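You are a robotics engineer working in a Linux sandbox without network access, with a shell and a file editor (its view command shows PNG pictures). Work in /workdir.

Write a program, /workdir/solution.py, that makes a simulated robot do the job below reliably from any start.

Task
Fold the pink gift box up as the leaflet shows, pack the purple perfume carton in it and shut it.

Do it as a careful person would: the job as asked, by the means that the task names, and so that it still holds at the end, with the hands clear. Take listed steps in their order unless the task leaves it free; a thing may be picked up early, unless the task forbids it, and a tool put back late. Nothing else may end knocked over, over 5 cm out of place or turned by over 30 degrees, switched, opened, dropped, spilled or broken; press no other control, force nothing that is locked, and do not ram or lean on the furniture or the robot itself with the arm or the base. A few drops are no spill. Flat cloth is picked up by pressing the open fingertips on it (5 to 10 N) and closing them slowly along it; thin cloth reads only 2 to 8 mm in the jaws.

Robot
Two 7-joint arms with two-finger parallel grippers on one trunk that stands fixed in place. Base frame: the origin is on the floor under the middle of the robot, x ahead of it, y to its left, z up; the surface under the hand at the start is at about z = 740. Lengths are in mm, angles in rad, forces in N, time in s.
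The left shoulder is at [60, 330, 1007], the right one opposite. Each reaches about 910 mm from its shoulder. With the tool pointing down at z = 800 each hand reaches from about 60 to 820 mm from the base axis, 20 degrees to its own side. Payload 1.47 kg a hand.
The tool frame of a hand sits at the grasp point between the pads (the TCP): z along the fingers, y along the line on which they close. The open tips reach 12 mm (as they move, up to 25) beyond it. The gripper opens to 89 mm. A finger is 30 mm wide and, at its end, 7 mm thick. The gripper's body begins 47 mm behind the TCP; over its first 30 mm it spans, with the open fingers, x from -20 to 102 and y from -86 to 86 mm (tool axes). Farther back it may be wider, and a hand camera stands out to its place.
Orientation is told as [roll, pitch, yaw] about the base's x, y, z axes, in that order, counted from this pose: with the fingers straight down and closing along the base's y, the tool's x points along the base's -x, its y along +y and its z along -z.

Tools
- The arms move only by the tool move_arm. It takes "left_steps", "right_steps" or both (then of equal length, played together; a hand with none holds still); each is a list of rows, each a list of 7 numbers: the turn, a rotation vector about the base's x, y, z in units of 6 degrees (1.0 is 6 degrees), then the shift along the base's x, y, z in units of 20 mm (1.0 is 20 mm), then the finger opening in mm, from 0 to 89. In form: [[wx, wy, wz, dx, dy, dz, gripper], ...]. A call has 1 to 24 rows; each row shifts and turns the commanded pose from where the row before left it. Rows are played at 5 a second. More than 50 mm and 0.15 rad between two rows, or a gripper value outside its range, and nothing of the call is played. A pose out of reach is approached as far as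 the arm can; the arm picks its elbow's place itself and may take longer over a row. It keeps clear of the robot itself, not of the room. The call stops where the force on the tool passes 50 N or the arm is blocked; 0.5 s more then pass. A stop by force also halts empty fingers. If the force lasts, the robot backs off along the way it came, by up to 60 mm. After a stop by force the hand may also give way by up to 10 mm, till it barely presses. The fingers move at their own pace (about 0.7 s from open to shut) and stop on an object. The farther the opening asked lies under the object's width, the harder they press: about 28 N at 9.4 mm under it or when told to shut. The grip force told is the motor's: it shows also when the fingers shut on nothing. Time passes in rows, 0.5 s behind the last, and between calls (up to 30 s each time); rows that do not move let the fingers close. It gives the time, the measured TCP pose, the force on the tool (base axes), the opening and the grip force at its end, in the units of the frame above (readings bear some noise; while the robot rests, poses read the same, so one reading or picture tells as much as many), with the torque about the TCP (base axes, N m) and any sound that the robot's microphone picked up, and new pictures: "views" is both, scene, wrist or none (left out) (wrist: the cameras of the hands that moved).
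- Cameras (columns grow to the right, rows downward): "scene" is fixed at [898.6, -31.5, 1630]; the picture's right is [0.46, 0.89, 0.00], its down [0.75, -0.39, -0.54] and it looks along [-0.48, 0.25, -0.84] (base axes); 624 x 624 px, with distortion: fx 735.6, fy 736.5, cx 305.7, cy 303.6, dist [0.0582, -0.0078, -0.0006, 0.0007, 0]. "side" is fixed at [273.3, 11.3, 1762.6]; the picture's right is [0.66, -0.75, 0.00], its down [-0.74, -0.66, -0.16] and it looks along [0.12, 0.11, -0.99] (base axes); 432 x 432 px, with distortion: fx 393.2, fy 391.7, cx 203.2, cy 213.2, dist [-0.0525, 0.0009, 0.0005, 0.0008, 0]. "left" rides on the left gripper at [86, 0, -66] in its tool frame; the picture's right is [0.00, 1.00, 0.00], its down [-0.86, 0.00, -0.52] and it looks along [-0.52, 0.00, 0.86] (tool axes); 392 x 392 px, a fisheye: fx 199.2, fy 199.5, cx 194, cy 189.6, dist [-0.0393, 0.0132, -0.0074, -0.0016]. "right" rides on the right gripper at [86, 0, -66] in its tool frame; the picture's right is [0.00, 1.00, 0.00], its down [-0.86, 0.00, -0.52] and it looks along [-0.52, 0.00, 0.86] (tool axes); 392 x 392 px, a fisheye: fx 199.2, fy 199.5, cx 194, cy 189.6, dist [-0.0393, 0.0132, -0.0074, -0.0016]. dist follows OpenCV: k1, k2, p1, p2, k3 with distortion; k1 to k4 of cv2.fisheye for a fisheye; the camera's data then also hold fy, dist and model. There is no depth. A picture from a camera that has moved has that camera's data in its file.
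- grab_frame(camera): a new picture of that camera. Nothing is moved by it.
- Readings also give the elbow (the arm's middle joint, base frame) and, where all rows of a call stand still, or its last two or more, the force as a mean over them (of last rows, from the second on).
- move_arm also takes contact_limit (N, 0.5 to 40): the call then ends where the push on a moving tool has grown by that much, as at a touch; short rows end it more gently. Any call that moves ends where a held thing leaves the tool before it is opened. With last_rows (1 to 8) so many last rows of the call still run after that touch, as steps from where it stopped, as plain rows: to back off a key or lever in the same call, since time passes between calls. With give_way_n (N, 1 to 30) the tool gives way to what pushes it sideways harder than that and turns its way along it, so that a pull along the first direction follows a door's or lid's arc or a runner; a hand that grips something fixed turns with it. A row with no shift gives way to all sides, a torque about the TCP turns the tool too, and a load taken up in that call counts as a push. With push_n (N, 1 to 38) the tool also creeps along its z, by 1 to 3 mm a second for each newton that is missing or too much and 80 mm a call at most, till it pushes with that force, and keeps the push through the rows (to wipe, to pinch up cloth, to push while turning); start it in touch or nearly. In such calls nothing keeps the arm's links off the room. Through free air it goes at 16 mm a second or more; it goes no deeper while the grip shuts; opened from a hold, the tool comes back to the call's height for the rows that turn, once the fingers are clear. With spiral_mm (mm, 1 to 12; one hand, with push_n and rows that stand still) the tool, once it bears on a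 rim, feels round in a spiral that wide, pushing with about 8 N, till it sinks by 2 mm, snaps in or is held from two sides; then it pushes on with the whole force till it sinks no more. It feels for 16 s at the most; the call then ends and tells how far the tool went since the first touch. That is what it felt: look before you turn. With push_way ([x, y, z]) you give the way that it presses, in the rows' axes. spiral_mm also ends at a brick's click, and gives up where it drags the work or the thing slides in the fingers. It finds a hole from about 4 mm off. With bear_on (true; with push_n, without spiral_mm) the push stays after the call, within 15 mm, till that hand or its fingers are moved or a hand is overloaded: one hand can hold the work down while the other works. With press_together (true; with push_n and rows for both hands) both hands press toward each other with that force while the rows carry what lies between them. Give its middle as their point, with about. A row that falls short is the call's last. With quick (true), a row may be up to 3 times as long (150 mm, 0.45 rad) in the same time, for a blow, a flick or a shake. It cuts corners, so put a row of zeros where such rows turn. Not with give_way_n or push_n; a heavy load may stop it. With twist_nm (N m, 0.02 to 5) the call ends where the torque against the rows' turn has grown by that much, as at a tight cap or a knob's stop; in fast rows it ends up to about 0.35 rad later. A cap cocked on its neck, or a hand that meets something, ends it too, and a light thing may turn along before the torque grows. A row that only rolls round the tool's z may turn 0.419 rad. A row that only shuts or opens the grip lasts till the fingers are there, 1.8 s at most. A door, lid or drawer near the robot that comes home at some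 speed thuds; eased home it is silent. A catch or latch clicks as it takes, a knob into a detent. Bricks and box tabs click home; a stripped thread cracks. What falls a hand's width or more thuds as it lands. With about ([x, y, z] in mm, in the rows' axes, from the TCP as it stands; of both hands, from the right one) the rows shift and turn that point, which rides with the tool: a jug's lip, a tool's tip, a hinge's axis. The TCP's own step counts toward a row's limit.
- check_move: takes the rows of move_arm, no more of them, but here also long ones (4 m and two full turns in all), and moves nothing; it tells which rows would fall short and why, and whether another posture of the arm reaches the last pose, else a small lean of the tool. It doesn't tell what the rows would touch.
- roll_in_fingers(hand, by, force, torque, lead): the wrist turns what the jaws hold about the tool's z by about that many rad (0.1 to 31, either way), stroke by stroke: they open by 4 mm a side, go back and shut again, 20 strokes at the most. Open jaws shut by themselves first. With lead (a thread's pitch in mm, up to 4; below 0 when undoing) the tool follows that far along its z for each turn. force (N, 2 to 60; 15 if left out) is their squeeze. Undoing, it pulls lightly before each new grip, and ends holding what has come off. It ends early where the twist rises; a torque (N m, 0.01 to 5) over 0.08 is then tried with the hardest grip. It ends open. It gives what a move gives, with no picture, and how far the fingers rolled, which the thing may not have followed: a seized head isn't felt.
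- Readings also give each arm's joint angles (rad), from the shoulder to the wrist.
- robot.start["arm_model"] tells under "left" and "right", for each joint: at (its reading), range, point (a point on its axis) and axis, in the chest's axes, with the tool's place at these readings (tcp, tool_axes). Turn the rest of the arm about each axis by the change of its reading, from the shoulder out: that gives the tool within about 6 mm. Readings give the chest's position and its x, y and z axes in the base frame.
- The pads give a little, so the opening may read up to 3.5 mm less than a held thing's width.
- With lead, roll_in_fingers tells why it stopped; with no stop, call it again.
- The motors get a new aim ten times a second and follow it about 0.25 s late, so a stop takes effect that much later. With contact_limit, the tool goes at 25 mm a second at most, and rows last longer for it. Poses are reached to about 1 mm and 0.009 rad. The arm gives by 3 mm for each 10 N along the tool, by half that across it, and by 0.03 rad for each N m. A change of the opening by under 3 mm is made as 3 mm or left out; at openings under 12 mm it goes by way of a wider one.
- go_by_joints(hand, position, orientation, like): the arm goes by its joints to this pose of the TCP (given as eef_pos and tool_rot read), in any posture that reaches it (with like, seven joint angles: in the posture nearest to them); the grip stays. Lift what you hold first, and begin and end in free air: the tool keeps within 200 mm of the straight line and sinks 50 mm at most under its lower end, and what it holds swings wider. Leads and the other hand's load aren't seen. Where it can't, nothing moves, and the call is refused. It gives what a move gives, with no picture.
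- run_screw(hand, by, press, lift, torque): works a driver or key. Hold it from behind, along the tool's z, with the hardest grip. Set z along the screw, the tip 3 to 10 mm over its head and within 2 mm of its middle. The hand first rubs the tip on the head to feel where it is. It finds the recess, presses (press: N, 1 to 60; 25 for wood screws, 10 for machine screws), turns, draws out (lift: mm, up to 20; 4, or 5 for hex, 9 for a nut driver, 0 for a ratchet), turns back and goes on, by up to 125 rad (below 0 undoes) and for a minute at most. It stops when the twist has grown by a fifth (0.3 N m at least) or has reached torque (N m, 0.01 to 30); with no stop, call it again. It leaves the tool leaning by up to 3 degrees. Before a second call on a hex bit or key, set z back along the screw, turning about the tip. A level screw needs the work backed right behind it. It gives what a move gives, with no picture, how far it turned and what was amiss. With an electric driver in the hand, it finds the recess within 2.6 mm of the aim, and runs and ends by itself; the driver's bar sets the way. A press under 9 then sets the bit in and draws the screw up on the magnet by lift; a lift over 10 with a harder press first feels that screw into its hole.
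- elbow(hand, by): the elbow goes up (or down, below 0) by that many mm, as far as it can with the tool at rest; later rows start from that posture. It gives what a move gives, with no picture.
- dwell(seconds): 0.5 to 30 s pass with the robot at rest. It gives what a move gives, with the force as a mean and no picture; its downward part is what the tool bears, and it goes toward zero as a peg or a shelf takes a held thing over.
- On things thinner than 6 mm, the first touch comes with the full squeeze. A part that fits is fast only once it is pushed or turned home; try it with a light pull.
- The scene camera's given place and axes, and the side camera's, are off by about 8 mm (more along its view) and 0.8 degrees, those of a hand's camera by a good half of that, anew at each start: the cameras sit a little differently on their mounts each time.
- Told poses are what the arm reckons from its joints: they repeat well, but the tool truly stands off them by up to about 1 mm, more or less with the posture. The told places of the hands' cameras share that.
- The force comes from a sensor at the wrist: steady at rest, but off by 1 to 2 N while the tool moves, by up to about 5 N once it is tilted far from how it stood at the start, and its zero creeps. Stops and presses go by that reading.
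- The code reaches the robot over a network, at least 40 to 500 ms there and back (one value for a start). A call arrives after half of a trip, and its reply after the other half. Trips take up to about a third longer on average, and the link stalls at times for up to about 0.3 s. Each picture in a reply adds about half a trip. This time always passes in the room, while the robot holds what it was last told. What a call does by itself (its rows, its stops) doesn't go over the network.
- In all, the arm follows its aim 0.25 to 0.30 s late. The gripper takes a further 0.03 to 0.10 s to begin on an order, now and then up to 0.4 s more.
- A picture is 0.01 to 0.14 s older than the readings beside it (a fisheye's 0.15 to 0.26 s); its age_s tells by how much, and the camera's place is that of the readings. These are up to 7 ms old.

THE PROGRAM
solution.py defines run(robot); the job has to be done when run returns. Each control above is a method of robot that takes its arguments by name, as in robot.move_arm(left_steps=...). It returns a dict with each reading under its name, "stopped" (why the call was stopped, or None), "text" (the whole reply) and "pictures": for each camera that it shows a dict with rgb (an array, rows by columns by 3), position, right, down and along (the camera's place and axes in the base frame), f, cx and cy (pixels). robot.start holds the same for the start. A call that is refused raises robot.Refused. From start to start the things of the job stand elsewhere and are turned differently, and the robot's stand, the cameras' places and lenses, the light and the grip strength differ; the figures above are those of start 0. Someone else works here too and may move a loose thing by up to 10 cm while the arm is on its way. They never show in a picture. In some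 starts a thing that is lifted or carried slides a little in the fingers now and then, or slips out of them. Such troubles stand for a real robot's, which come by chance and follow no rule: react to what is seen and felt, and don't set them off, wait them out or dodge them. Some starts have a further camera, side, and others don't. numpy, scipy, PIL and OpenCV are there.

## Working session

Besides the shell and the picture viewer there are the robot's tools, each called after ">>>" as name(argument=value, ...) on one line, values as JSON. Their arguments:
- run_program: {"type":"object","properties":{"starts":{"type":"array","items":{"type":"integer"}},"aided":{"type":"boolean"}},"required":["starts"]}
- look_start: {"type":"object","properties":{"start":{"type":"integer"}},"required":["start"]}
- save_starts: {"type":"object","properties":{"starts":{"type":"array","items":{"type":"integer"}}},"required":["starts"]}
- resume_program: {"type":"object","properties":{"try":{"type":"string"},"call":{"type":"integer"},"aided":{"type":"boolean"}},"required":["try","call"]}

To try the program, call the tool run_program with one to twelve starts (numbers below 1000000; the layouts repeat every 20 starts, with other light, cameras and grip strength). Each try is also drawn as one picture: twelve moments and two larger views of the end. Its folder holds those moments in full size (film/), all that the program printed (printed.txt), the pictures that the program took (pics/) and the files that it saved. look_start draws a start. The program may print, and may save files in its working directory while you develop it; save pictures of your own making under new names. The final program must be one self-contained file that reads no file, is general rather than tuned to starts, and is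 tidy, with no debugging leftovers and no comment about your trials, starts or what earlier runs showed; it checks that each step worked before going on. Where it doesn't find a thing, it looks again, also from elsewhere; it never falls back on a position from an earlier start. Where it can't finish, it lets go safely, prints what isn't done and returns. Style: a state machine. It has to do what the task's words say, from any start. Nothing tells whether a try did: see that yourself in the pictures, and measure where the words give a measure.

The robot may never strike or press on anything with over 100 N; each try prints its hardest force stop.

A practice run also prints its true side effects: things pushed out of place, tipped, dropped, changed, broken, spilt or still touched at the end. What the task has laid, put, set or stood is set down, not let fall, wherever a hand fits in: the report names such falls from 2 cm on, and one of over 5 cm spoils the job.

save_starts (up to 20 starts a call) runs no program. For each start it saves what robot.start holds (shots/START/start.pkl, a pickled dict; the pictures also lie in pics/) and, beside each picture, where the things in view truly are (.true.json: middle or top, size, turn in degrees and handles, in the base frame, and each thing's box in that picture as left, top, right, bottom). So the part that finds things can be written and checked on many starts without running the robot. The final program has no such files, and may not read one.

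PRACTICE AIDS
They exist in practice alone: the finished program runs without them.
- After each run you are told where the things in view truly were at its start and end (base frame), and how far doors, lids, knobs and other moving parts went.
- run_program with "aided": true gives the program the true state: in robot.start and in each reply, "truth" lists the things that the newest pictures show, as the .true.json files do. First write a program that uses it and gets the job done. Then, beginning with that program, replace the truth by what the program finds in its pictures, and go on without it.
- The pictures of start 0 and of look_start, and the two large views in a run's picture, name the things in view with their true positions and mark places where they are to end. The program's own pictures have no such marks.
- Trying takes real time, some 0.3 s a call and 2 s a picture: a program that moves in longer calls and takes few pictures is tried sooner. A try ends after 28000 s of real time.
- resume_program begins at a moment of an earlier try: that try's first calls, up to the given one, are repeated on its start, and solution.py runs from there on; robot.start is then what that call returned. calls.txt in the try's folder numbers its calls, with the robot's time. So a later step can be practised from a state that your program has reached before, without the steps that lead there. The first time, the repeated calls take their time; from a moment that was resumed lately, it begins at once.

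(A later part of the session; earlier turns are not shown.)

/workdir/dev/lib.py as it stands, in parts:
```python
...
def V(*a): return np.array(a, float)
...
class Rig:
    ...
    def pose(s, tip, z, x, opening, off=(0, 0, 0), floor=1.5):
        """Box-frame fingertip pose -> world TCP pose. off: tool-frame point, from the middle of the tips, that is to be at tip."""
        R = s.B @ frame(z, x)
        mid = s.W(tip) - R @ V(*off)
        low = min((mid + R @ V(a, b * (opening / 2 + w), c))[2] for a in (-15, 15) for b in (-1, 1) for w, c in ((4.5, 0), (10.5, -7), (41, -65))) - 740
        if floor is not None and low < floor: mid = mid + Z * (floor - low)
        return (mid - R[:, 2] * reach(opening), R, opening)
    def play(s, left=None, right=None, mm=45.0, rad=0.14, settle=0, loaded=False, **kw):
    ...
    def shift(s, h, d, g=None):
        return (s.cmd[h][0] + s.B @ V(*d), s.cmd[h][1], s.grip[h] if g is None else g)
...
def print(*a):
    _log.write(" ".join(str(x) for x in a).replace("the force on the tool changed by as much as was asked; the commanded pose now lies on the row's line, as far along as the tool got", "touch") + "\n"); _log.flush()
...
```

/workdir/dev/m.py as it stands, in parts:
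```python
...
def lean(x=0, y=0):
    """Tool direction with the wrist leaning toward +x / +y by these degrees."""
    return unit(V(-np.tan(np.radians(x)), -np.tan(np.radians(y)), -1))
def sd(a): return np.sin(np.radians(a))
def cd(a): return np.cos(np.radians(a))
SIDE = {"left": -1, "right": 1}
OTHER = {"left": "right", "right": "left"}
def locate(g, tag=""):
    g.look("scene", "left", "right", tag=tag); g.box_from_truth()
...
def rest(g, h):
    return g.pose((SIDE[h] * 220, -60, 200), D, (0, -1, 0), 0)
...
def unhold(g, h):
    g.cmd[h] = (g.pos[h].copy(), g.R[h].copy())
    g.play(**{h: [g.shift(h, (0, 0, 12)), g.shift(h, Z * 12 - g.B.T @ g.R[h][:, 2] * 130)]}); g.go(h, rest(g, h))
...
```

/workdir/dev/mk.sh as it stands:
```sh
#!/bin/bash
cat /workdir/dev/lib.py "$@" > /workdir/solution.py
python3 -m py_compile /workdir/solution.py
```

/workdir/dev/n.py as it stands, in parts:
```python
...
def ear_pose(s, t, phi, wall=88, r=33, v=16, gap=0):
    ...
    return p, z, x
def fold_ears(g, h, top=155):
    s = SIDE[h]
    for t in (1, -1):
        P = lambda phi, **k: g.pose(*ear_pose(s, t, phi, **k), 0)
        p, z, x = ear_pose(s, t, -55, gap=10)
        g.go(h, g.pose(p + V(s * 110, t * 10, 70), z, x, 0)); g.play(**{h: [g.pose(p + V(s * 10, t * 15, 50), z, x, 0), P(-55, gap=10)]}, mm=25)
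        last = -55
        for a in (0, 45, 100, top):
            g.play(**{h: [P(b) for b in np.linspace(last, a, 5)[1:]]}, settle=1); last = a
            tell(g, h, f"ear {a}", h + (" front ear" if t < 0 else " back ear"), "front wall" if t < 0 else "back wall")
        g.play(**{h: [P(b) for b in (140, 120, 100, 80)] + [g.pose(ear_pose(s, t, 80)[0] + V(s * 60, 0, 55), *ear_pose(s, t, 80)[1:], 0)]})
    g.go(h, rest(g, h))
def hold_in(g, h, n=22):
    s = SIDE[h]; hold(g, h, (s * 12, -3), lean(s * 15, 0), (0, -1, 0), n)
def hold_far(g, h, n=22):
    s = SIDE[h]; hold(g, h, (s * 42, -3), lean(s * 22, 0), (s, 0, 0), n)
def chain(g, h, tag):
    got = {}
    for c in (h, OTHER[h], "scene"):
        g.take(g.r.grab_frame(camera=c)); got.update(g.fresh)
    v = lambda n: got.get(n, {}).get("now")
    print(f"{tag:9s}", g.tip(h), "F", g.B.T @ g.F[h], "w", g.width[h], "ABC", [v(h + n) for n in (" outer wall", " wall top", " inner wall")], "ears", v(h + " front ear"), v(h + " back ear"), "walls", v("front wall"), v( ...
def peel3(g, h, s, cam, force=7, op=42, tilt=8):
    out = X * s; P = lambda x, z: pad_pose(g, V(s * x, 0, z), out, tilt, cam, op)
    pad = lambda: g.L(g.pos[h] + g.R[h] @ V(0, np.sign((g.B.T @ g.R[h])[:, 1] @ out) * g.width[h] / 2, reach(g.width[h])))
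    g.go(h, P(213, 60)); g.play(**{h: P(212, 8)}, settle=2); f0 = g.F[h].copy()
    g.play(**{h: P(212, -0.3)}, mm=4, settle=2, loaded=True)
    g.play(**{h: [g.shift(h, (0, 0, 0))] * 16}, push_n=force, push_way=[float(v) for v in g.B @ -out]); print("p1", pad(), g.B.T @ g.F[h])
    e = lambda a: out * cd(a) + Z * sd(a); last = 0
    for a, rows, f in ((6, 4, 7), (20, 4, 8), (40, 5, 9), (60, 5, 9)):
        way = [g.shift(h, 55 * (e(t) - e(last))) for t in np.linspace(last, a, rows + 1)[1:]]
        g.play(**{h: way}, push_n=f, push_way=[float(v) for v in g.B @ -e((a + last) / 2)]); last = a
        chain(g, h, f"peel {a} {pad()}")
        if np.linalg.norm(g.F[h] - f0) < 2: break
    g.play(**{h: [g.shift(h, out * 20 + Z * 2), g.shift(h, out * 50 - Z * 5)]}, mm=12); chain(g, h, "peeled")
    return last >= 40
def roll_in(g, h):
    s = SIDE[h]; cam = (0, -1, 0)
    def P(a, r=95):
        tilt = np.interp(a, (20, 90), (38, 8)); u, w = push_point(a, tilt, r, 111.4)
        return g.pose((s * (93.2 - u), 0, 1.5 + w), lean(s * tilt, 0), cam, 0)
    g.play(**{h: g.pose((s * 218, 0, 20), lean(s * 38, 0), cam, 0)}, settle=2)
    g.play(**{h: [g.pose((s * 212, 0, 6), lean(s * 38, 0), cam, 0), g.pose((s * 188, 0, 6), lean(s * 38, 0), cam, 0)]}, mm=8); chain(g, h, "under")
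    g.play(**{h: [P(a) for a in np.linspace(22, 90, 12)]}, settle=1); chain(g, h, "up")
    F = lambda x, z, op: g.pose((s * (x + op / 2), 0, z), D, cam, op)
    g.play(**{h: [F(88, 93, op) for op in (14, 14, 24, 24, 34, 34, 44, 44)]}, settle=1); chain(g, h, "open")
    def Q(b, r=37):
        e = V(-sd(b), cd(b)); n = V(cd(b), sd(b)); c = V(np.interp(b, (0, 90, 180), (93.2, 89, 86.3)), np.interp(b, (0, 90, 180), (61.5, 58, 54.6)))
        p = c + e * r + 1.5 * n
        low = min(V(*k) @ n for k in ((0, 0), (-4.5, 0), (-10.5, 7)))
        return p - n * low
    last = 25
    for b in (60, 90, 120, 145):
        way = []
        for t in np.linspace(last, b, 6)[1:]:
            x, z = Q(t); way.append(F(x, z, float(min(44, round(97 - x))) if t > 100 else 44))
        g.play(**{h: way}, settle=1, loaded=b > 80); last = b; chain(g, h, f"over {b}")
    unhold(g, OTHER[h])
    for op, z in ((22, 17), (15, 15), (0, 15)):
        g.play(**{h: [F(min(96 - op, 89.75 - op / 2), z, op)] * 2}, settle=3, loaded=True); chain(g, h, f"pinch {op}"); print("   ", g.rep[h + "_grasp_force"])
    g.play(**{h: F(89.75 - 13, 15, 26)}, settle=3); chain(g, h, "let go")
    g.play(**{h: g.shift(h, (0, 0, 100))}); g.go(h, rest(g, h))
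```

View /tmp/m.png

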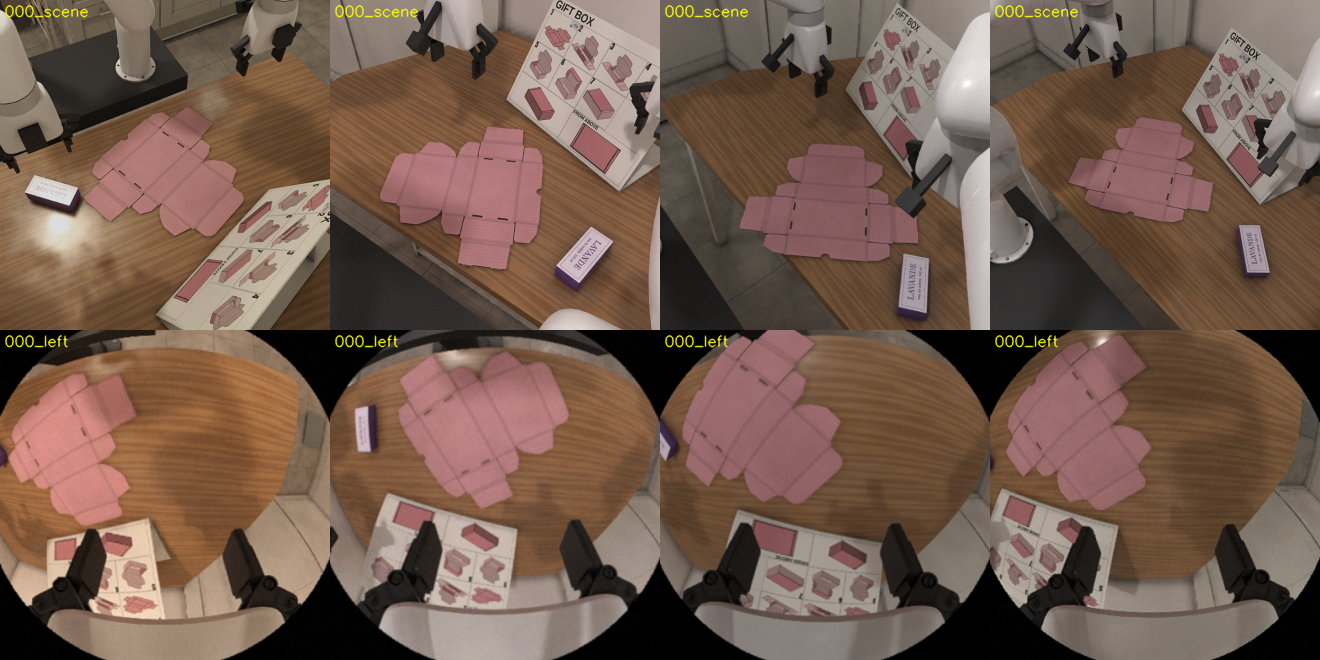

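```bash
cd /workdir && python3 - <<'E'
s=open('dev/n.py').read()
a=s.index('def roll_in'); 
s=s[:a]+'''def roll_in(g, h):
    s = SIDE[h]; cam = (0, -1, 0)
    P = lambda x, z, tilt: g.pose((s * x, 0, z), lean(s * tilt, 0), cam, 0)
    g.play(**{h: P(218, 20, 42)}, settle=2)
    g.play(**{h: [P(212, 6, 42), P(186, 6, 42)]}, mm=8); chain(g, h, "under")
    g.play(**{h: [P(170, 11, 40), P(152, 22, 36)]}, mm=8); chain(g, h, "r1")
    g.play(**{h: [P(136, 34, 30), P(122, 44, 22)]}, mm=8); chain(g, h, "r2")
    g.play(**{h: [P(106, 54, 12)]}, mm=8, settle=1); chain(g, h, "r3")
    g.play(**{h: [P(99, 68, 5), P(95, 80, 0)]}, mm=8, settle=1); chain(g, h, "up")
    F = lambda x, z, op: g.pose((s * (x + op / 2), 0, z), D, cam, op)
    g.play(**{h: [F(91, 80, op) for op in (14, 14, 24, 24, 34, 34, 44, 44)]}, settle=1); chain(g, h, "open")
    def Q(b):
        r = np.interp(b, (25, 75), (22, 37))
        e = V(-sd(b), cd(b)); n = V(cd(b), sd(b)); c = V(np.interp(b, (0, 90, 180), (93.2, 89, 86.3)), np.interp(b, (0, 90, 180), (61.5, 58, 54.6)))
        p = c + e * r + 1.5 * n
        low = min(V(*k) @ n for k in ((0, 0), (-4.5, 0), (-10.5, 7)))
        return p - n * low
    last = 25
    for b in (60, 90, 120, 145):
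        way = []
        for t in np.linspace(last, b, 6)[1:]:
            x, z = Q(t); way.append(F(x, z, float(min(44, round(97 - x))) if t > 100 else 44))
        g.play(**{h: way}, settle=1, loaded=b > 80); last = b; chain(g, h, f"over {b}")
    unhold(g, OTHER[h])
    for op, z in ((22, 17), (15, 15), (0, 15)):
        g.play(**{h: [F(min(96 - op, 89.75 - op / 2), z, op)] * 2}, settle=3, loaded=True); chain(g, h, f"pinch {op}"); print("   ", g.rep[h + "_grasp_force"])
    g.play(**{h: F(89.75 - 13, 15, 26)}, settle=3); chain(g, h, "let go")
    g.play(**{h: g.shift(h, (0, 0, 100))}); g.go(h, rest(g, h))
'''
open('dev/n.py','w').write(s)
E
cat > dev/r3.py <<'E'
def run(robot):
    g = Rig(robot); locate(g)
    roll_in(g, "left")
    locate(g, "side")
E
dev/mk.sh dev/m.py dev/n.py dev/r3.py
```

```text
(no output)
```

>>> resume_program(try="038_start3", call=269, aided=true)

```text
start 3: the program ran to its end; ended at 495 s after 72 calls; force stops 0; side effects: none; picture: runs/039_start3/film.png
truly, at the start (base frame, mm): pink gift box middle [475.0, 142.0, 741.0], turned -97.0 degrees; purple perfume carton middle [557.0, -112.0, 758.0], turned 21.0 degrees; pink gift box inside top [479.0, 142.0, 743.0], turned -97.0 degrees; pink gift box right inner wall middle [452.0, -36.0, 741.0], turned to 0.0 degrees (shut 90.0, open 0.0); pink gift box right wall top middle [456.0, -7.0, 741.0], turned to 0.0 degrees (shut 90.0, open 0.0); pink gift box right back ear middle [539.0, 19.0, 741.0], turned to 0.0 degrees (shut 90.0, open 0.0); pink gift box right outer wall middle [460.0, 23.0, 741.0], turned to -0.0 degrees (shut 90.0, open 0.0); pink gift box right lid wing middle [622.0, 21.0, 741.0], turned to 0.0 degrees (shut 90.0, open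 0.0); pink gift box right front ear middle [382.0, 40.0, 741.0], turned to -0.0 degrees (shut 90.0, open 0.0); pink gift box left front ear middle [411.0, 265.0, 741.0], turned to -0.0 degrees (shut 90.0, open 0.0); pink gift box front wall middle [396.0, 152.0, 741.0], turned to 0.0 degrees (shut 90.0, open 0.0); pink gift box left outer wall middle [491.0, 261.0, 741.0], turned to -0.0 degrees (shut 90.0, open 0.0); pink gift box back wall middle [555.0, 132.0, 741.0], turned to -0.0 degrees (shut 90.0, open 0.0); pink gift box left wall top middle [494.0, 291.0, 741.0], turned to 0.0 degrees (shut 90.0, open 0.0); pink gift box left inner wall middle [498.0, 320.0, 741.0], turned to 0.0 degrees (shut 90.0, open 0.0); pink gift box lid middle [633.0, 122.0, 741.0], turned to -0.0 degrees (shut 90.0, open 0.0)
truly, at the end (base frame, mm): pink gift box middle [509.0, 123.0, 741.0], turned -80.0 degrees; purple perfume carton middle [466.0, -264.0, 758.0], turned 0.0 degrees; pink gift box inside top [513.0, 124.0, 743.0], turned -80.0 degrees; pink gift box left inner wall middle [483.0, 278.0, 777.0], turned to 33.6 degrees (shut 90.0, open 0.0); pink gift box left lid wing middle [567.0, 235.0, 846.0], turned to 0.2 degrees (shut 90.0, open 0.0); pink gift box right lid wing middle [601.0, 36.0, 846.0], turned to 0.1 degrees (shut 90.0, open 0.0); pink gift box right front ear middle [493.0, 25.0, 767.0], turned to 80.1 degrees (shut 90.0, open 0.0); pink gift box left wall top middle [484.0, 270.0, 750.0], turned to 35.2 degrees (shut 90.0, open 0.0); pink gift box right inner wall middle [539.0, -54.0, 742.0], turned to -0.0 degrees (shut 90.0, open 0.0); pink gift box right wall top middle [534.0, -25.0, 742.0], turned to 0.1 degrees (shut 90.0, open 0.0);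 pink gift box left front ear middle [462.0, 211.0, 767.0], turned to 77.4 degrees (shut 90.0, open 0.0); pink gift box right back ear middle [561.0, 35.0, 771.0], turned to 77.7 degrees (shut 90.0, open 0.0); pink gift box right outer wall middle [529.0, 5.0, 742.0], turned to 0.0 degrees (shut 90.0, open 0.0); pink gift box left outer wall middle [489.0, 241.0, 745.0], turned to 6.7 degrees (shut 90.0, open 0.0); pink gift box left back ear middle [529.0, 222.0, 771.0], turned to 79.5 degrees (shut 90.0, open 0.0); pink gift box tuck flap middle [600.0, 138.0, 918.0], turned to 0.2 degrees (shut 90.0, open 0.0)
truly, parts that move: pink gift box right inner wall turns from 90 (shut) to 0 (open) degrees: 0 at the start, 0 to 0 on the way, -0 at the end; pink gift box right wall top turns from 90 (shut) to 0 (open) degrees: 0 at the start, 0 to 0.1 on the way, 0.1 at the end; pink gift box right back ear turns from 90 (shut) to 0 (open) degrees: 0 at the start, -41.1 to 150.6 on the way, 77.7 at the end; pink gift box right outer wall turns from 90 (shut) to 0 (open) degrees: -0 at the start, -0 to 1 on the way, 0 at the end; pink gift box right lid wing turns from 90 (shut) to 0 (open) degrees: 0 at the start, 0 to 0.1 on the way, 0.1 at the end; pink gift box right front ear turns from 90 (shut) to 0 (open) degrees: -0 at the start, -59.3 to 149.5 on the way, 80.1 at the end; pink gift box left front ear turns from 90 (shut) to 0 (open) degrees: -0 at the start, -59.3 to 149.3 on the way, 77.4 at the end; pink gift box front wall turns from 90 (shut) to 0 (open) degrees: 0 at the start, 0 to 155 on the way, 88.5 at the end
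```

```bash
cd /workdir && dev/lg | cut -c1-200
```

```text
/workdir/runs/039_start3/
  >  BW=79 FW=82 LBE=80 LFE=77 LIW=26 RBE=78 RFE=80 box (array([503., 140.,   1.]), -87.0, 0)
under     [-186.3    0.2    6.1] F [-1.1  1.3 -0.9] w 0.0 ABC [3.4, 2.7, 31.0] ears 77.3 79.5 walls 81.8 78.7 [0. 0. 1.]
r1        [-154.8    0.2   23.2] F [-5.7  0.3  1.2] w 0.0 ABC [18.2, 14.1, 64.0] ears 77.3 79.5 walls 81.8 78.7 [0. 0. 1.]
r2        [-121.     1.5   45. ] F [-3.5  1.1  2.3] w 0.0 ABC [31.8, 68.1, 54.7] ears 77.6 82.3 walls 81.8 78.6 [ 2.  -0.1  1. ]
r3        [-104.6   -1.4   51.8] F [-2.1  1.2  2.7] w 0.0 ABC [31.5, 66.5, 58.0] ears 84.6 89.3 walls 81.6 78.5 [ 2.  -0.1  1. ]
up        [-94.2   0.   79.6] F [ 0.4 -0.   0.2] w 0.0 ABC [13.3, 35.3, 33.7] ears 77.3 79.5 walls 81.6 78.5 [ 2.  -0.1  1. ]
open      [-113.1   -0.3   80.4] F [0.5 0.3 0.2] w 43.9 ABC [13.3, 35.3, 33.7] ears 77.3 79.5 walls 81.6 78.5 [ 2.  -0.1  1. ]
over 60   [-86.4  -0.2  77.6] F [0.4 0.2 0.4] w 43.9 ABC [13.3, 35.3, 33.7] ears 77.3 79.5 walls 81.6 78.5 [ 2.  -0.1  1. ]
over 90   [-74.4  -0.   59.8] F [0.3 0.3 0.6] w 43.9 ABC [13.3, 35.2, 33.7] ears 77.3 79.5 walls 81.6 78.5 [2.  0.9 1. ]
over 120  [-77.1   2.5  42.4] F [-0.4  2.7  4. ] w 41.2 ABC [13.3, 35.2, 33.7] ears 76.5 80.3 walls 85.7 79.2 [2.  0.9 1. ]
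   OFF left 11.9 0.012
over 145  [-84.1   6.6  36.1] F [-3.9  5.  16.3] w 33.1 ABC [-0.0, 35.2, 33.7] ears 75.7 79.6 walls 92.6 79.2 [ 2.  -0.1  1. ]
   OFF right 19.4 0.018
   OFF left 6.6 0.005
pinch 22  [-84.6   2.2  23.4] F [-0.9 -1.5 14. ] w 27.1 ABC [0.5, 35.2, 33.6] ears 77.9 81.0 walls 92.5 79.3 [19.9 -3.   1. ]
    11.3
   OFF left 9.0 0.022
pinch 15  [-84.6   2.4  23.2] F [ 4.2 -3.6 18.4] w 27.1 ABC [0.1, 35.2, 33.6] ears 78.0 81.1 walls 92.6 79.3 [19.9 -3.   2. ]
    21.3
   OFF left 9.9 0.024
pinch 0   [-85.4   2.6  23.2] F [ 5.3 -4.4 20.9] w 27.1 ABC [0.0, 35.2, 33.6] ears 78.0 81.2 walls 92.6 79.3 [18.9 -3.   2. ]
    21.1
let go    [-89.7   0.9  15. ] F [0.1 0.1 0.9] w 25.9 ABC [6.7, 35.2, 33.6] ears 77.4 79.5 walls 88.5 77.9 [17.3  5.1  1. ]
  > side LBE=80 LFE=77 LIW=34 LOW=7 LWT=35 RBE=78 RFE=80 box (array([17.3,  5.1,  1. ]), -80.0, 0)
```

```bash
cd /workdir && python3 - <<'E'
s=open('dev/n.py').read()
a=s.index('def roll_in'); b=s.index('    F = lambda x, z, op: g.pose((s * (x + op / 2), 0, z), D, cam, op)')
s=s[:a]+'''def steer(g, h):
    s = SIDE[h]; cam = (0, -1, 0)
    def pad(x, z, phi, op):
        n = V(-s * sd(phi), 0, cd(phi))
        return g.pose(V(s * x, 0, z) + n * op / 2, (-s * cd(phi), 0, -sd(phi)), cam, op)
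    def K(a, phi, op=8, r=24, off=4):
        return pad(93.2 + 59 * cd(a) + r * cd(phi) + off * sd(phi), 1.5 + 59 * sd(a) + r * sd(phi) - off * cd(phi), phi, op)
    g.play(**{h: pad(222, 25, 50, 42)}, settle=2)
    g.play(**{h: [pad(212, 6, 50, 42), pad(188, 6, 50, 42)]}, mm=8); chain(g, h, "under")
    g.play(**{h: K(10, 52, 42, off=1.5)}, mm=6); chain(g, h, "lifted")
    g.play(**{h: [K(10, 52, op, off=min(4, 1.5 + (42 - op) / 12)) for op in (34, 26, 18, 12, 8)]}, settle=2); chain(g, h, "forked")
    for a0, a1 in ((10, 40), (40, 70), (70, 99)):
        g.play(**{h: [K(a, np.interp(a, (10, 99), (52, 103))) for a in np.linspace(a0, a1, 6)[1:]]}, settle=1, loaded=True); chain(g, h, f"steer {a1}")
    g.play(**{h: [K(a, np.interp(a, (50, 99), (80, 103))) for a in np.linspace(99, 50, 7)[1:]]}); chain(g, h, "back")
    g.play(**{h: K(50, 80, 30, off=15)}, settle=2); g.play(**{h: K(50, 80, 30, r=75, off=15)}); chain(g, h, "free")
def roll_in(g, h):
    s = SIDE[h]; cam = (0, -1, 0)
    P = lambda x, z, tilt: g.pose((s * x, 0, z), lean(s * tilt, 0), cam, 0)
    g.play(**{h: [P(200, 120, 15), P(185, 28, 20)]}, settle=1)
    g.play(**{h: [P(150, 26, 20), P(130, 32, 18)]}, mm=8); chain(g, h, "r1")
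    g.play(**{h: [P(104, 42, 12)]}, mm=8, settle=1); chain(g, h, "r3")
    g.play(**{h: [P(101, 62, 6), P(95, 80, 0)]}, mm=8, settle=1); chain(g, h, "up")
'''+s[b:]
open('dev/n.py','w').write(s)
E
cat > dev/r3.py <<'E'
def run(robot):
    g = Rig(robot); locate(g)
    steer(g, "left")
    if g.parts["left outer wall"]["now"] > 30: roll_in(g, "left")
    locate(g, "side")
E
dev/mk.sh dev/m.py dev/n.py dev/r3.py
```

```text
(no output)
```

>>> resume_program(try="038_start3", call=269, aided=true)

```text
start 3: the program ran to its end; ended at 518 s after 103 calls; force stops 0; side effects: gift box left side is still touched; gift box left inner is still touched; gift box front is still touched; picture: runs/040_start3/film.png
truly, at the start (base frame, mm): pink gift box middle [475.0, 142.0, 741.0], turned -97.0 degrees; purple perfume carton middle [557.0, -112.0, 758.0], turned 21.0 degrees; pink gift box inside top [479.0, 142.0, 743.0], turned -97.0 degrees; pink gift box right inner wall middle [452.0, -36.0, 741.0], turned to 0.0 degrees (shut 90.0, open 0.0); pink gift box right wall top middle [456.0, -7.0, 741.0], turned to 0.0 degrees (shut 90.0, open 0.0); pink gift box right back ear middle [539.0, 19.0, 741.0], turned to 0.0 degrees (shut 90.0, open 0.0); pink gift box right outer wall middle [460.0, 23.0, 741.0], turned to -0.0 degrees (shut 90.0, open 0.0); pink gift box right lid wing middle [622.0, 21.0, 741.0], turned to 0.0 degrees (shut 90.0, open 0.0); pink gift box right front ear middle [382.0, 40.0, 741.0], turned to -0.0 degrees (shut 90.0, open 0.0); pink gift box left front ear middle [411.0, 265.0, 741.0], turned to -0.0 degrees (shut 90.0, open 0.0); pink gift box front wall middle [396.0, 152.0, 741.0], turned to 0.0 degrees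 (shut 90.0, open 0.0); pink gift box left outer wall middle [491.0, 261.0, 741.0], turned to -0.0 degrees (shut 90.0, open 0.0); pink gift box back wall middle [555.0, 132.0, 741.0], turned to -0.0 degrees (shut 90.0, open 0.0); pink gift box left wall top middle [494.0, 291.0, 741.0], turned to 0.0 degrees (shut 90.0, open 0.0); pink gift box left inner wall middle [498.0, 320.0, 741.0], turned to 0.0 degrees (shut 90.0, open 0.0); pink gift box lid middle [633.0, 122.0, 741.0], turned to -0.0 degrees (shut 90.0, open 0.0)
truly, at the end (base frame, mm): pink gift box middle [412.0, 267.0, 915.0], turned -88.0 degrees; purple perfume carton middle [466.0, -264.0, 758.0], turned 0.0 degrees; pink gift box inside top [415.0, 267.0, 912.0], turned -88.0 degrees; pink gift box left front ear middle [413.0, 356.0, 963.0], turned to 90.0 degrees (shut 90.0, open 0.0); pink gift box left wall top middle [454.0, 358.0, 948.0], turned to 52.8 degrees (shut 90.0, open 0.0); pink gift box left inner wall middle [434.0, 353.0, 934.0], turned to 123.5 degrees (shut 90.0, open 0.0); pink gift box left outer wall middle [430.0, 361.0, 932.0], turned to 90.5 degrees (shut 90.0, open 0.0); pink gift box left back ear middle [451.0, 359.0, 904.0], turned to 90.0 degrees (shut 90.0, open 0.0); pink gift box front wall middle [402.0, 265.0, 978.0], turned to 79.5 degrees (shut 90.0, open 0.0); pink gift box left lid wing middle [536.0, 374.0, 912.0], turned to 0.2 degrees (shut 90.0, open 0.0); pink gift box back wall middle [466.0, 271.0, 879.0], turned to 79.6 degrees (shut 90.0, open 0.0); pink gift box lid middle [539.0, 273.0, 908.0], turned to -1.2 degrees (shut 90.0, open 0.0); pink gift box right inner wall middle [421.0, 88.0, 909.0], turned to 0.0 degrees (shut 90.0, open 0.0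); pink gift box right front ear middle [421.0, 172.0, 957.0], turned to 80.1 degrees (shut 90.0, open 0.0); pink gift box right back ear middle [459.0, 175.0, 897.0], turned to 77.6 degrees (shut 90.0, open 0.0); pink gift box tuck flap middle [609.0, 275.0, 935.0], turned to 0.2 degrees (shut 90.0, open 0.0)
truly, parts that move: pink gift box right inner wall turns from 90 (shut) to 0 (open) degrees: 0 at the start, 0 to 0 on the way, 0 at the end; pink gift box right wall top turns from 90 (shut) to 0 (open) degrees: 0 at the start, 0 to 0.1 on the way, 0.1 at the end; pink gift box right back ear turns from 90 (shut) to 0 (open) degrees: 0 at the start, 0 to 77.8 on the way, 77.6 at the end; pink gift box right outer wall turns from 90 (shut) to 0 (open) degrees: -0 at the start, -0 to -0 on the way, 0 at the end; pink gift box right lid wing turns from 90 (shut) to 0 (open) degrees: 0 at the start, 0 to 0.1 on the way, 0.1 at the end; pink gift box right front ear turns from 90 (shut) to 0 (open) degrees: -0 at the start, -0 to 80.2 on the way, 80.1 at the end; pink gift box left front ear turns from 90 (shut) to 0 (open) degrees: -0 at the start, -0 to 127.1 on the way, 90 at the end; pink gift box front wall turns from 90 (shut) to 0 (open) degrees: 0 at the start, 0 to 81.8 on the way, 79.5 at the end
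```

```bash
cd /workdir && dev/lg | cut -c1-200
```

```text
/workdir/runs/040_start3/
  >  BW=79 FW=82 LBE=80 LFE=77 LIW=26 RBE=78 RFE=80 box (array([503., 140.,   1.]), -87.0, 0)
under     [-172.1   -0.5   19.9] F [-0.5  1.2 -0.5] w 42.4 ABC [0.0, -0.2, 26.0] ears 77.3 79.5 walls 81.8 78.7 [0. 0. 1.]
lifted    [-151.1    0.5   42.7] F [-1.9  1.1 -0.7] w 42.4 ABC [9.0, 5.3, 38.0] ears 77.3 79.5 walls 81.8 78.7 [0. 0. 1.]
forked    [-165.8    0.4   30.2] F [-0.6  1.  -0.7] w 7.9 ABC [8.8, 5.2, 35.6] ears 77.3 79.5 walls 81.8 78.7 [0. 0. 1.]
steer 40  [-146.8   -0.7   62.5] F [-1.2  0.8 -0.3] w 8.4 ABC [31.6, 6.8, 39.6] ears 77.3 79.5 walls 81.8 78.7 [0. 0. 1.]
steer 70  [-114.2   -0.6   82.2] F [-0.9  0.9  0.3] w 8.4 ABC [56.4, 7.1, 40.6] ears 80.7 79.6 walls 80.4 78.7 [0. 0. 1.]
   OFF left 4.7 0.009
steer 99  [-78.8  -0.3  87.9] F [-0.5 -3.1 10.5] w 7.2 ABC [87.5, 3.3, 26.4] ears 88.9 88.8 walls 80.4 78.7 [0. 0. 1.]
back      [-138.2   -0.3   73.2] F [-5.2 -1.8  5.7] w 4.0 ABC [43.2, 4.7, 36.9] ears 77.3 79.5 walls 80.4 78.7 [0. 0. 1.]
free      [-144.4   -0.2  120.6] F [ 0.1  0.4 -0.1] w 30.0 ABC [42.7, 1.4, 26.9] ears None None walls 80.4 78.7 [0. 0. 1.]
   OFF left 9.9 0.009
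r1        [-137.4    0.4   38.6] F [-11.5  -4.   15.5] w 0.0 ABC [55.1, 2.9, 36.0] ears 80.0 79.5 walls 79.9 78.7 [0. 0. 1.]
   OFF left 10.5 0.025
r3        [-97.1   1.2  50.4] F [-1.4 -9.9 34. ] w 0.0 ABC [97.6, -1.0, 27.0] ears 127.1 124.4 walls 74.9 74.0 [0. 0. 1.]
   OFF left 15.4 0.024
up        [-94.4  -1.6  64.7] F [-1.1 -0.5  1.1] w 0.0 ABC [93.7, 4.8, 31.1] ears 103.0 102.3 walls 74.2 73.3 [0. 0. 1.]
open      [-112.6    0.2   80.3] F [-0.2  0.1  1. ] w 43.6 ABC [88.2, 4.2, 33.6] ears 88.9 88.9 walls 74.3 73.4 [0. 0. 1.]
over 60   [-85.7  -0.5  78.5] F [-1.   0.4  1.4] w 43.6 ABC [93.3, 10.0, 47.2] ears 101.4 100.7 walls 74.3 73.4 [0. 0. 1.]
over 90   [-74.7   0.1  59.6] F [-0.5  0.7  2.6] w 43.9 ABC [94.5, 14.5, 73.0] ears 106.4 105.5 walls 74.3 73.4 [0. 0. 1.]
over 120  [-77.    0.2  39.7] F [0.7 0.2 2.2] w 41.2 ABC [90.5, 11.5, 110.7] ears 90.8 90.9 walls 74.3 73.4 [0. 0. 1.]
over 145  [-78.7   0.5  29.1] F [ 5.8 -2.3  6.9] w 32.9 ABC [89.9, 17.3, 122.0] ears 89.5 89.5 walls 74.5 73.6 [0. 0. 1.]
   OFF right 19.1 0.018
   OFF left 6.8 0.002
pinch 22  [-84.2   1.1  23.8] F [ 2.1 -4.5 16.8] w 27.6 ABC [89.7, 31.7, 118.4] ears 89.4 89.4 walls 75.6 75.3 [-3.   0.2  1. ]
    23.3
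   OFF left 7.1 0.004
pinch 15  [-85.6   1.   21.5] F [ 4.3 -3.4 16.4] w 25.6 ABC [89.5, 38.4, 115.9] ears 89.3 89.4 walls 76.3 76.1 [-3.   0.2  1. ]
    22.6
   OFF left 6.9 0.002
pinch 0   [-86.5   1.1  20.4] F [ 4.6 -2.8 14.6] w 23.6 ABC [89.5, 42.5, 115.5] ears 89.3 89.4 walls 77.0 77.0 [-3.   0.2  1. ]
    22.8
let go    [-90.3   1.1  16.9] F [0.5 0.6 4.4] w 26.8 ABC [89.8, 37.7, 117.6] ears 89.5 89.5 walls 77.8 77.8 [-9.  -0.5  1. ]
  > side BW=80 FW=80 LBE=90 LFE=90 LIW=124 LOW=90 LWT=52 lid=-1 RBE=78 RFE=80 box (array([-131.6,  -84.2,  174. ]), -88.0, 57)
```

```bash
cd /workdir
python3 - <<'E'
s=open('dev/n.py').read()
s=s.replace('''def fold_ears(g, h, top=155):''','''def fold_ears(g, h, top=168, first=-55):''').replace("ear_pose(s, t, -55, gap=10)","ear_pose(s, t, first, gap=10)").replace("P(-55, gap=10)]","P(first, gap=10)]").replace('''        last = -55
        for a in (0, 45, 100, top):''','''        last = first
        for a in (0, 45, 100, top) if first < 0 else (100, top):''')
s=s.replace('''K(a, np.interp(a, (10, 99), (52, 103))) for a in np.linspace(a0, a1, 6)[1:]]''','''K(a, np.interp(a, (10, 96), (52, 103)), r=np.interp(a, (10, 96), (24, 29))) for a in np.linspace(a0, a1, 6)[1:]]''').replace("(70, 99)):","(70, 96)):")
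s=s.replace('''[K(a, np.interp(a, (50, 99), (80, 103))) for a in np.linspace(99, 50, 7)[1:]]''','''[K(a, np.interp(a, (50, 96), (80, 103)), r=30) for a in np.linspace(96, 50, 7)[1:]]''').replace("K(50, 80, 30, off=15)","K(50, 80, 30, r=30, off=15)")
s=s.replace('''    g.play(**{h: [P(200, 120, 15), P(185, 28, 20)]}, settle=1)
    g.play(**{h: [P(150, 26, 20), P(130, 32, 18)]}, mm=8); chain(g, h, "r1")
    g.play(**{h: [P(104, 42, 12)]}, mm=8, settle=1); chain(g, h, "r3")
    g.play(**{h: [P(101, 62, 6), P(95, 80, 0)]}, mm=8, settle=1); chain(g, h, "up")
''','''    g.play(**{h: [P(200, 120, 20), P(185, 55, 22)]}, settle=1)
    g.play(**{h: [P(158, 55, 22), P(130, 66, 14)]}, mm=8); chain(g, h, "r1")
    g.play(**{h: [P(108, 74, 6), P(95, 80, 0)]}, mm=8, settle=1); chain(g, h, "up")
''')
s=s.replace('''    g.play(**{h: F(89.75 - 13, 15, 26)}, settle=3); chain(g, h, "let go")
    g.play(**{h: g.shift(h, (0, 0, 100))}); g.go(h, rest(g, h))
''','''    g.play(**{h: F(89.75 - 13, 15, 26)}, settle=3); chain(g, h, "let go")
    g.play(**{h: F(89.75 - 40, 15, 80)}, settle=3); chain(g, h, "wide")
    g.play(**{h: g.shift(h, (0, 0, 100))}); g.go(h, rest(g, h))
def seat_ears(g, h):
    s = SIDE[h]; P = lambda z: g.pose((s * 94, 0, z), lean(s * 12, 0), (s, 0, 0), 60)
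    g.go(h, P(110)); g.play(**{h: P(64)}, settle=1)
    g.play(**{h: P(50)}, mm=4, settle=2, loaded=True); chain(g, h, "seat")
    g.play(**{h: [P(70), P(120)]}, mm=15); chain(g, h, "seated")
''')
open('dev/n.py','w').write(s)
E
cat > dev/r3.py <<'E'
def run(robot):
    g = Rig(robot); locate(g)
    hold_in(g, "right"); fold_ears(g, "left", first=55); unhold(g, "right"); locate(g, "ears")
    hold_far(g, "right"); locate(g)
    seat_ears(g, "left")
    if not any(peel3(g, "left", -1, (0, -1, 0)) for _ in range(3)): return
    steer(g, "left")
    if g.parts["left outer wall"]["now"] > 30: roll_in(g, "left")
    locate(g, "side")
E
dev/mk.sh dev/m.py dev/n.py dev/r3.py
```

```text
(no output)
```

>>> resume_program(try="038_start3", call=236, aided=true)

```text
start 3: the program ran to its end; ended at 562 s after 164 calls; force stops 0; side effects: none; picture: runs/041_start3/film.png
truly, at the start (base frame, mm): pink gift box middle [475.0, 142.0, 741.0], turned -97.0 degrees; purple perfume carton middle [557.0, -112.0, 758.0], turned 21.0 degrees; pink gift box inside top [479.0, 142.0, 743.0], turned -97.0 degrees; pink gift box right inner wall middle [452.0, -36.0, 741.0], turned to 0.0 degrees (shut 90.0, open 0.0); pink gift box right wall top middle [456.0, -7.0, 741.0], turned to 0.0 degrees (shut 90.0, open 0.0); pink gift box right back ear middle [539.0, 19.0, 741.0], turned to 0.0 degrees (shut 90.0, open 0.0); pink gift box right outer wall middle [460.0, 23.0, 741.0], turned to -0.0 degrees (shut 90.0, open 0.0); pink gift box right lid wing middle [622.0, 21.0, 741.0], turned to 0.0 degrees (shut 90.0, open 0.0); pink gift box right front ear middle [382.0, 40.0, 741.0], turned to -0.0 degrees (shut 90.0, open 0.0); pink gift box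 left front ear middle [411.0, 265.0, 741.0], turned to -0.0 degrees (shut 90.0, open 0.0); pink gift box front wall middle [396.0, 152.0, 741.0], turned to 0.0 degrees (shut 90.0, open 0.0); pink gift box left outer wall middle [491.0, 261.0, 741.0], turned to -0.0 degrees (shut 90.0, open 0.0); pink gift box back wall middle [555.0, 132.0, 741.0], turned to -0.0 degrees (shut 90.0, open 0.0); pink gift box left wall top middle [494.0, 291.0, 741.0], turned to 0.0 degrees (shut 90.0, open 0.0); pink gift box left inner wall middle [498.0, 320.0, 741.0], turned to 0.0 degrees (shut 90.0, open 0.0); pink gift box lid middle [633.0, 122.0, 741.0], turned to -0.0 degrees (shut 90.0, open 0.0)
truly, at the end (base frame, mm): pink gift box middle [501.0, 144.0, 741.0], turned -87.0 degrees; purple perfume carton middle [466.0, -264.0, 758.0], turned 0.0 degrees; pink gift box inside top [505.0, 144.0, 743.0], turned -87.0 degrees; pink gift box left inner wall middle [495.0, 247.0, 801.0], turned to 77.7 degrees (shut 90.0, open 0.0); pink gift box left wall top middle [494.0, 270.0, 787.0], turned to 25.8 degrees (shut 90.0, open 0.0); pink gift box left lid wing middle [567.0, 249.0, 846.0], turned to 0.2 degrees (shut 90.0, open 0.0); pink gift box right lid wing middle [579.0, 46.0, 846.0], turned to 0.1 degrees (shut 90.0, open 0.0); pink gift box left front ear middle [460.0, 233.0, 770.0], turned to 85.6 degrees (shut 90.0, open 0.0); pink gift box left outer wall middle [495.0, 253.0, 763.0], turned to 52.3 degrees (shut 90.0, open 0.0); pink gift box right inner wall middle [511.0, -35.0, 742.0], turned to 0.0 degrees (shut 90.0, open 0.0); pink gift box right front ear middle [471.0, 48.0, 770.0], turned to 80.0 degrees (shut 90.0, open 0.0); pink gift box right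 wall top middle [509.0, -6.0, 742.0], turned to 0.0 degrees (shut 90.0, open 0.0); pink gift box left back ear middle [531.0, 237.0, 770.0], turned to 84.9 degrees (shut 90.0, open 0.0); pink gift box right back ear middle [542.0, 51.0, 770.0], turned to 77.7 degrees (shut 90.0, open 0.0); pink gift box right outer wall middle [507.0, 24.0, 742.0], turned to 0.3 degrees (shut 90.0, open 0.0); pink gift box tuck flap middle [586.0, 148.0, 919.0], turned to 0.2 degrees (shut 90.0, open 0.0)
truly, parts that move: pink gift box right inner wall turns from 90 (shut) to 0 (open) degrees: 0 at the start, 0 to 0 on the way, 0 at the end; pink gift box right wall top turns from 90 (shut) to 0 (open) degrees: 0 at the start, 0 to 0 on the way, 0 at the end; pink gift box right back ear turns from 90 (shut) to 0 (open) degrees: 0 at the start, -41.1 to 150.6 on the way, 77.7 at the end; pink gift box right outer wall turns from 90 (shut) to 0 (open) degrees: -0 at the start, -0 to 1 on the way, 0.3 at the end; pink gift box right lid wing turns from 90 (shut) to 0 (open) degrees: 0 at the start, 0 to 0.1 on the way, 0.1 at the end; pink gift box right front ear turns from 90 (shut) to 0 (open) degrees: -0 at the start, -59.3 to 149.5 on the way, 80 at the end; pink gift box left front ear turns from 90 (shut) to 0 (open) degrees: -0 at the start, -59.3 to 164.9 on the way, 85.6 at the end; pink gift box front wall turns from 90 (shut) to 0 (open) degrees: 0 at the start, 0 to 155 on the way, 80.3 at the end
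```

```bash
cd /workdir && dev/lg | cut -c1-200
```

```text
/workdir/runs/041_start3/
  >  LBE=80 LFE=77 RBE=78 RFE=80 box (array([502., 140.,   1.]), -87.0, 0)
hold           t=413 R tip[13.1 -3.7  2.6] F[ 4.1 -2.4 25.1] w0.0
ear 100    [-90.6  20.7  18.5] F [-0.9  1.3 -0.7] w 0.0 [97.0, 78.7]
ear 168    [-60.7  31.8  18.2] F [-0.5  0.2 -0.5] w 0.0 [159.6, 77.0]
ear 100    [-93.6 -20.4  19.4] F [-0.7  1.3 -0.6] w 0.0 [96.2, 81.8]
ear 168    [-61.3 -31.8  18.1] F [-0.3  1.8 -0.1] w 0.0 [164.7, 80.1]
  > ears LBE=85 LFE=86 RBE=78 RFE=80 box (array([ 1.9, -1.1,  1. ]), -87.0, 0)
hold           t=458 R tip[43.2 -4.1  7.9] F[ 1.5 -3.1 23.9] w0.0
  >  BW=77 FW=80 LBE=85 LFE=86 RBE=78 RFE=80 box (array([0., 0., 1.]), -87.0, 0)
seat      [-93.8   1.6  52.4] F [-0.3 -0.1  4.5] w 60.4 ABC [0.0, -0.0, -0.0] ears 85.6 84.8 walls 80.5 77.1 [0. 0. 1.]
seated    [-93.6  -0.2 120.8] F [ 0.   0.5 -0.4] w 60.0 ABC [None, None, None] ears 85.6 84.9 walls 79.8 77.2 [0. 0. 1.]
p1 [-203.5    0.3    1. ] [-7.4  0.5  2.1]
peel 6 [-203.     0.4    5.6] [-181.6    0.6    8.5] F [-7.1  1.8  0.4] w 43.2 ABC [0.0, 2.6, 2.6] ears 85.6 84.9 walls 79.8 77.2 [0. 0. 1.]
peel 20 [-200.     0.2   19.1] [-178.4    0.4   22. ] F [-8.3  0.8  1.8] w 43.6 ABC [-0.0, 9.8, 10.0] ears 85.6 84.9 walls 79.8 77.2 [0. 0. 1.]
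peel 40 [-189.5    0.2   36.5] [-167.9    0.4   39.3] F [-7.9 -1.1  4.7] w 43.6 ABC [-0.0, 14.2, 27.6] ears 85.6 84.9 walls 79.8 77.2 [0. 0. 1.]
peel 60 [-171.7    0.5   49. ] [-150.5    0.7   51.8] F [-3.9 -0.1  5.4] w 42.8 ABC [-0.0, 8.9, 58.8] ears 85.6 84.9 walls 79.8 77.2 [0. 0. 1.]
peeled    [-197.9    0.3   44.3] F [0.2 0.5 0.4] w 42.0 ABC [0.0, -0.1, 26.0] ears 85.6 84.9 walls 79.8 77.2 [0. 0. 1.]
under     [-171.9   -0.9   19.4] F [-0.6  1.3 -0.6] w 42.0 ABC [0.0, -0.1, 26.0] ears 85.6 84.9 walls 79.8 77.2 [0. 0. 1.]
lifted    [-151.4    0.    42.5] F [-2.   1.3 -0.7] w 42.4 ABC [8.6, 5.4, 38.4] ears 85.6 84.9 walls 79.8 77.2 [0. 0. 1.]
forked    [-166.     0.4   30.8] F [-0.5  1.1 -0.9] w 8.8 ABC [8.8, 5.2, 36.0] ears 85.6 84.9 walls 79.8 77.2 [0. 0. 1.]
steer 40  [-147.4   -0.2   63.1] F [-1.4  0.3 -0.5] w 8.8 ABC [31.8, 6.3, 38.5] ears 85.6 84.9 walls 79.8 77.2 [0. 0. 1.]
steer 70  [-114.7    0.5   83.5] F [-1.   0.6  1. ] w 8.8 ABC [54.3, 7.3, 43.5] ears 85.6 84.9 walls 79.8 77.2 [0. 0. 1.]
steer 96  [-79.7  -0.2  87.7] F [-0.1 -0.2  1.9] w 8.8 ABC [77.5, 7.4, 42.9] ears 86.3 85.8 walls 79.8 77.2 [0. 0. 1.]
back      [-135.8   -0.4   75.8] F [0.  0.4 0.3] w 8.8 ABC [47.2, 2.5, 29.8] ears 85.6 84.9 walls 79.8 77.2 [0. 0. 1.]
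free      [-144.5    0.3  121.3] F [0.1 0.2 0.3] w 29.5 ABC [37.1, 1.4, 26.8] ears None None walls 79.8 77.2 [0. 0. 1.]
r1        [-129.8   -0.6   65.7] F [-0.8  1.1 -0.1] w 0.0 ABC [63.3, 2.7, 29.6] ears 85.6 84.9 walls 79.8 77.2 [0. 0. 1.]
up        [-94.7   0.4  79.6] F [-0.5 -0.4  0.5] w 0.0 ABC [86.3, 3.8, 32.2] ears 88.6 88.4 walls 79.8 77.2 [0.1 1.  1. ]
open      [-113.    -0.4   80.1] F [-0.3  0.3  1.2] w 43.6 ABC [87.5, 4.4, 34.8] ears 88.9 88.8 walls 79.8 77.2 [0.1 1.  1. ]
over 60   [-86.5   0.2  78.6] F [-1.2 -0.8  2. ] w 43.6 ABC [91.5, 10.6, 49.7] ears 96.6 95.2 walls 79.7 77.2 [0.1 1.  1. ]
over 90   [-74.7  -0.   60. ] F [-0.4  0.9  2.9] w 43.9 ABC [92.8, 14.7, 74.5] ears 105.3 102.1 walls 79.7 77.2 [0.1 1.  1. ]
over 120  [-75.9  -0.3  39.9] F [0.7 0.3 2.2] w 41.2 ABC [90.5, 11.7, 109.8] ears 90.3 90.3 walls 79.6 77.2 [0.1 1.  1. ]
over 145  [-79.8   0.6  27.1] F [1.7 1.1 2.9] w 31.9 ABC [90.4, 12.2, 129.5] ears 90.0 89.9 walls 79.6 77.4 [0.1 1.  1. ]
pinch 22  [-85.4   1.6  19.4] F [ 0.9 -0.1  5.5] w 23.2 ABC [90.4, 33.3, 124.0] ears 89.9 89.9 walls 79.7 78.1 [-1.9  1.1  1. ]
    3.1
pinch 15  [-88.4   1.6  17. ] F [1.2 0.4 5.4] w 17.6 ABC [90.4, 43.7, 123.2] ears 89.9 89.9 walls 79.8 78.8 [-3.   0.2  2. ]
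    11.8
pinch 0   [-91.6   1.7  15.3] F [-1.4  0.3  4.6] w 10.0 ABC [90.5, 55.4, 122.9] ears 90.0 90.0 walls 80.1 79.7 [-1.9  1.1  1. ]
    20.7
let go    [-89.9   0.3  14.8] F [-0.2  0.3  1.4] w 25.9 ABC [89.5, 40.7, 116.4] ears 89.4 89.4 walls 80.3 80.0 [-8.   0.4  1. ]
wide      [-90.   -0.3  14.4] F [0.4 0.3 0.2] w 80.4 ABC [59.0, 25.8, 77.8] ears 85.6 84.9 walls 80.3 80.0 [-8.  -0.6  1. ]
  > side LBE=85 LFE=86 LIW=78 LOW=52 LWT=26 RBE=78 RFE=80 box (array([-6. ,  0.3,  1. ]), -87.0, 0)
```

```bash
cd /workdir
python3 - <<'E'
s=open('dev/n.py').read()
a=s.index('    def Q(b):\n        r = np.interp(b, (25, 75)'); b=s.index('    unhold(g, OTHER[h])\n    for op, z')
s=s[:a]+'''    def Q(B, C, r):
        b = B + C; e = V(-sd(b), cd(b)); n = V(cd(b), sd(b))
        p = V(93.2 - 7 * sd(B) - 1.5, 54.6 + 7 * cd(B)) + e * r + 1.5 * n
        k = min((V(-4.5, 0), V(-10.5, 7)), key=lambda k: k @ n)
        return p - k
    last = V(5, 32, 24)
    for key in ((8, 32, 13), (35, 35, 12), (60, 35, 12), (80, 35, 12), (95, 38, 13), (95, 50, 24), (92, 60, 36)):
        way = []
        for t in np.linspace(last, key, 4)[1:]:
            x, z = Q(*t); way.append(F(x, z, float(round(97 - x + np.interp(t[0], (35, 70), (15, 0))))))
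        g.play(**{h: way}, settle=1, loaded=True); last = V(*key); chain(g, h, f"over {key}")
'''+s[b:]
s=s.replace("[F(91, 80, op) for op in (14, 14, 24, 24, 34, 34, 44, 44)]","[F(91, 80, op) for op in (14, 14, 24, 24)]")
a=s.index('def seat_ears')
s=s[:a]+'''def seat_ears(g, h):
    s = SIDE[h]; P = lambda z, op: g.pose((s * 92, 0, z), lean(s * 10, 0), (s, 0, 0), op)
    g.go(h, P(110, 80)); g.play(**{h: P(64, 80)}, settle=1)
    g.play(**{h: P(51, 80)}, mm=4, settle=2, loaded=True); chain(g, h, "seat")
    g.play(**{h: [P(z, op) for z, op in zip(np.linspace(51, 47.5, 7), range(76, 51, -4))]}, settle=2, loaded=True); chain(g, h, "drawn")
    g.play(**{h: [P(70, 52), P(120, 52)]}, mm=15); chain(g, h, "seated")
'''
open('dev/n.py','w').write(s)
E
cat > dev/r3.py <<'E'
def run(robot):
    g = Rig(robot); locate(g)
    seat_ears(g, "left")
    if not any(peel3(g, "left", -1, (0, -1, 0)) for _ in range(3)): return
    steer(g, "left")
    if g.parts["left outer wall"]["now"] > 30: roll_in(g, "left")
    locate(g, "side")
E
sed -i 's/chain(g, h, f"peel {a} {pad()}")/pass/; s/chain(g, h, f"steer {a1}")/pass/; s/; chain(g, h, "lifted")//; s/; chain(g, h, "forked")//; s/; chain(g, h, "back")//; s/; chain(g, h, "under")//' dev/n.py
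dev/mk.sh dev/m.py dev/n.py dev/r3.py; awk '$2>455 && $2<461' runs/041_start3/calls.txt
```

```text
269 455.6 s move_arm
270 457.8 s move_arm
271 457.9 s grab_frame
272 458.0 s grab_frame
273 458.2 s grab_frame
```

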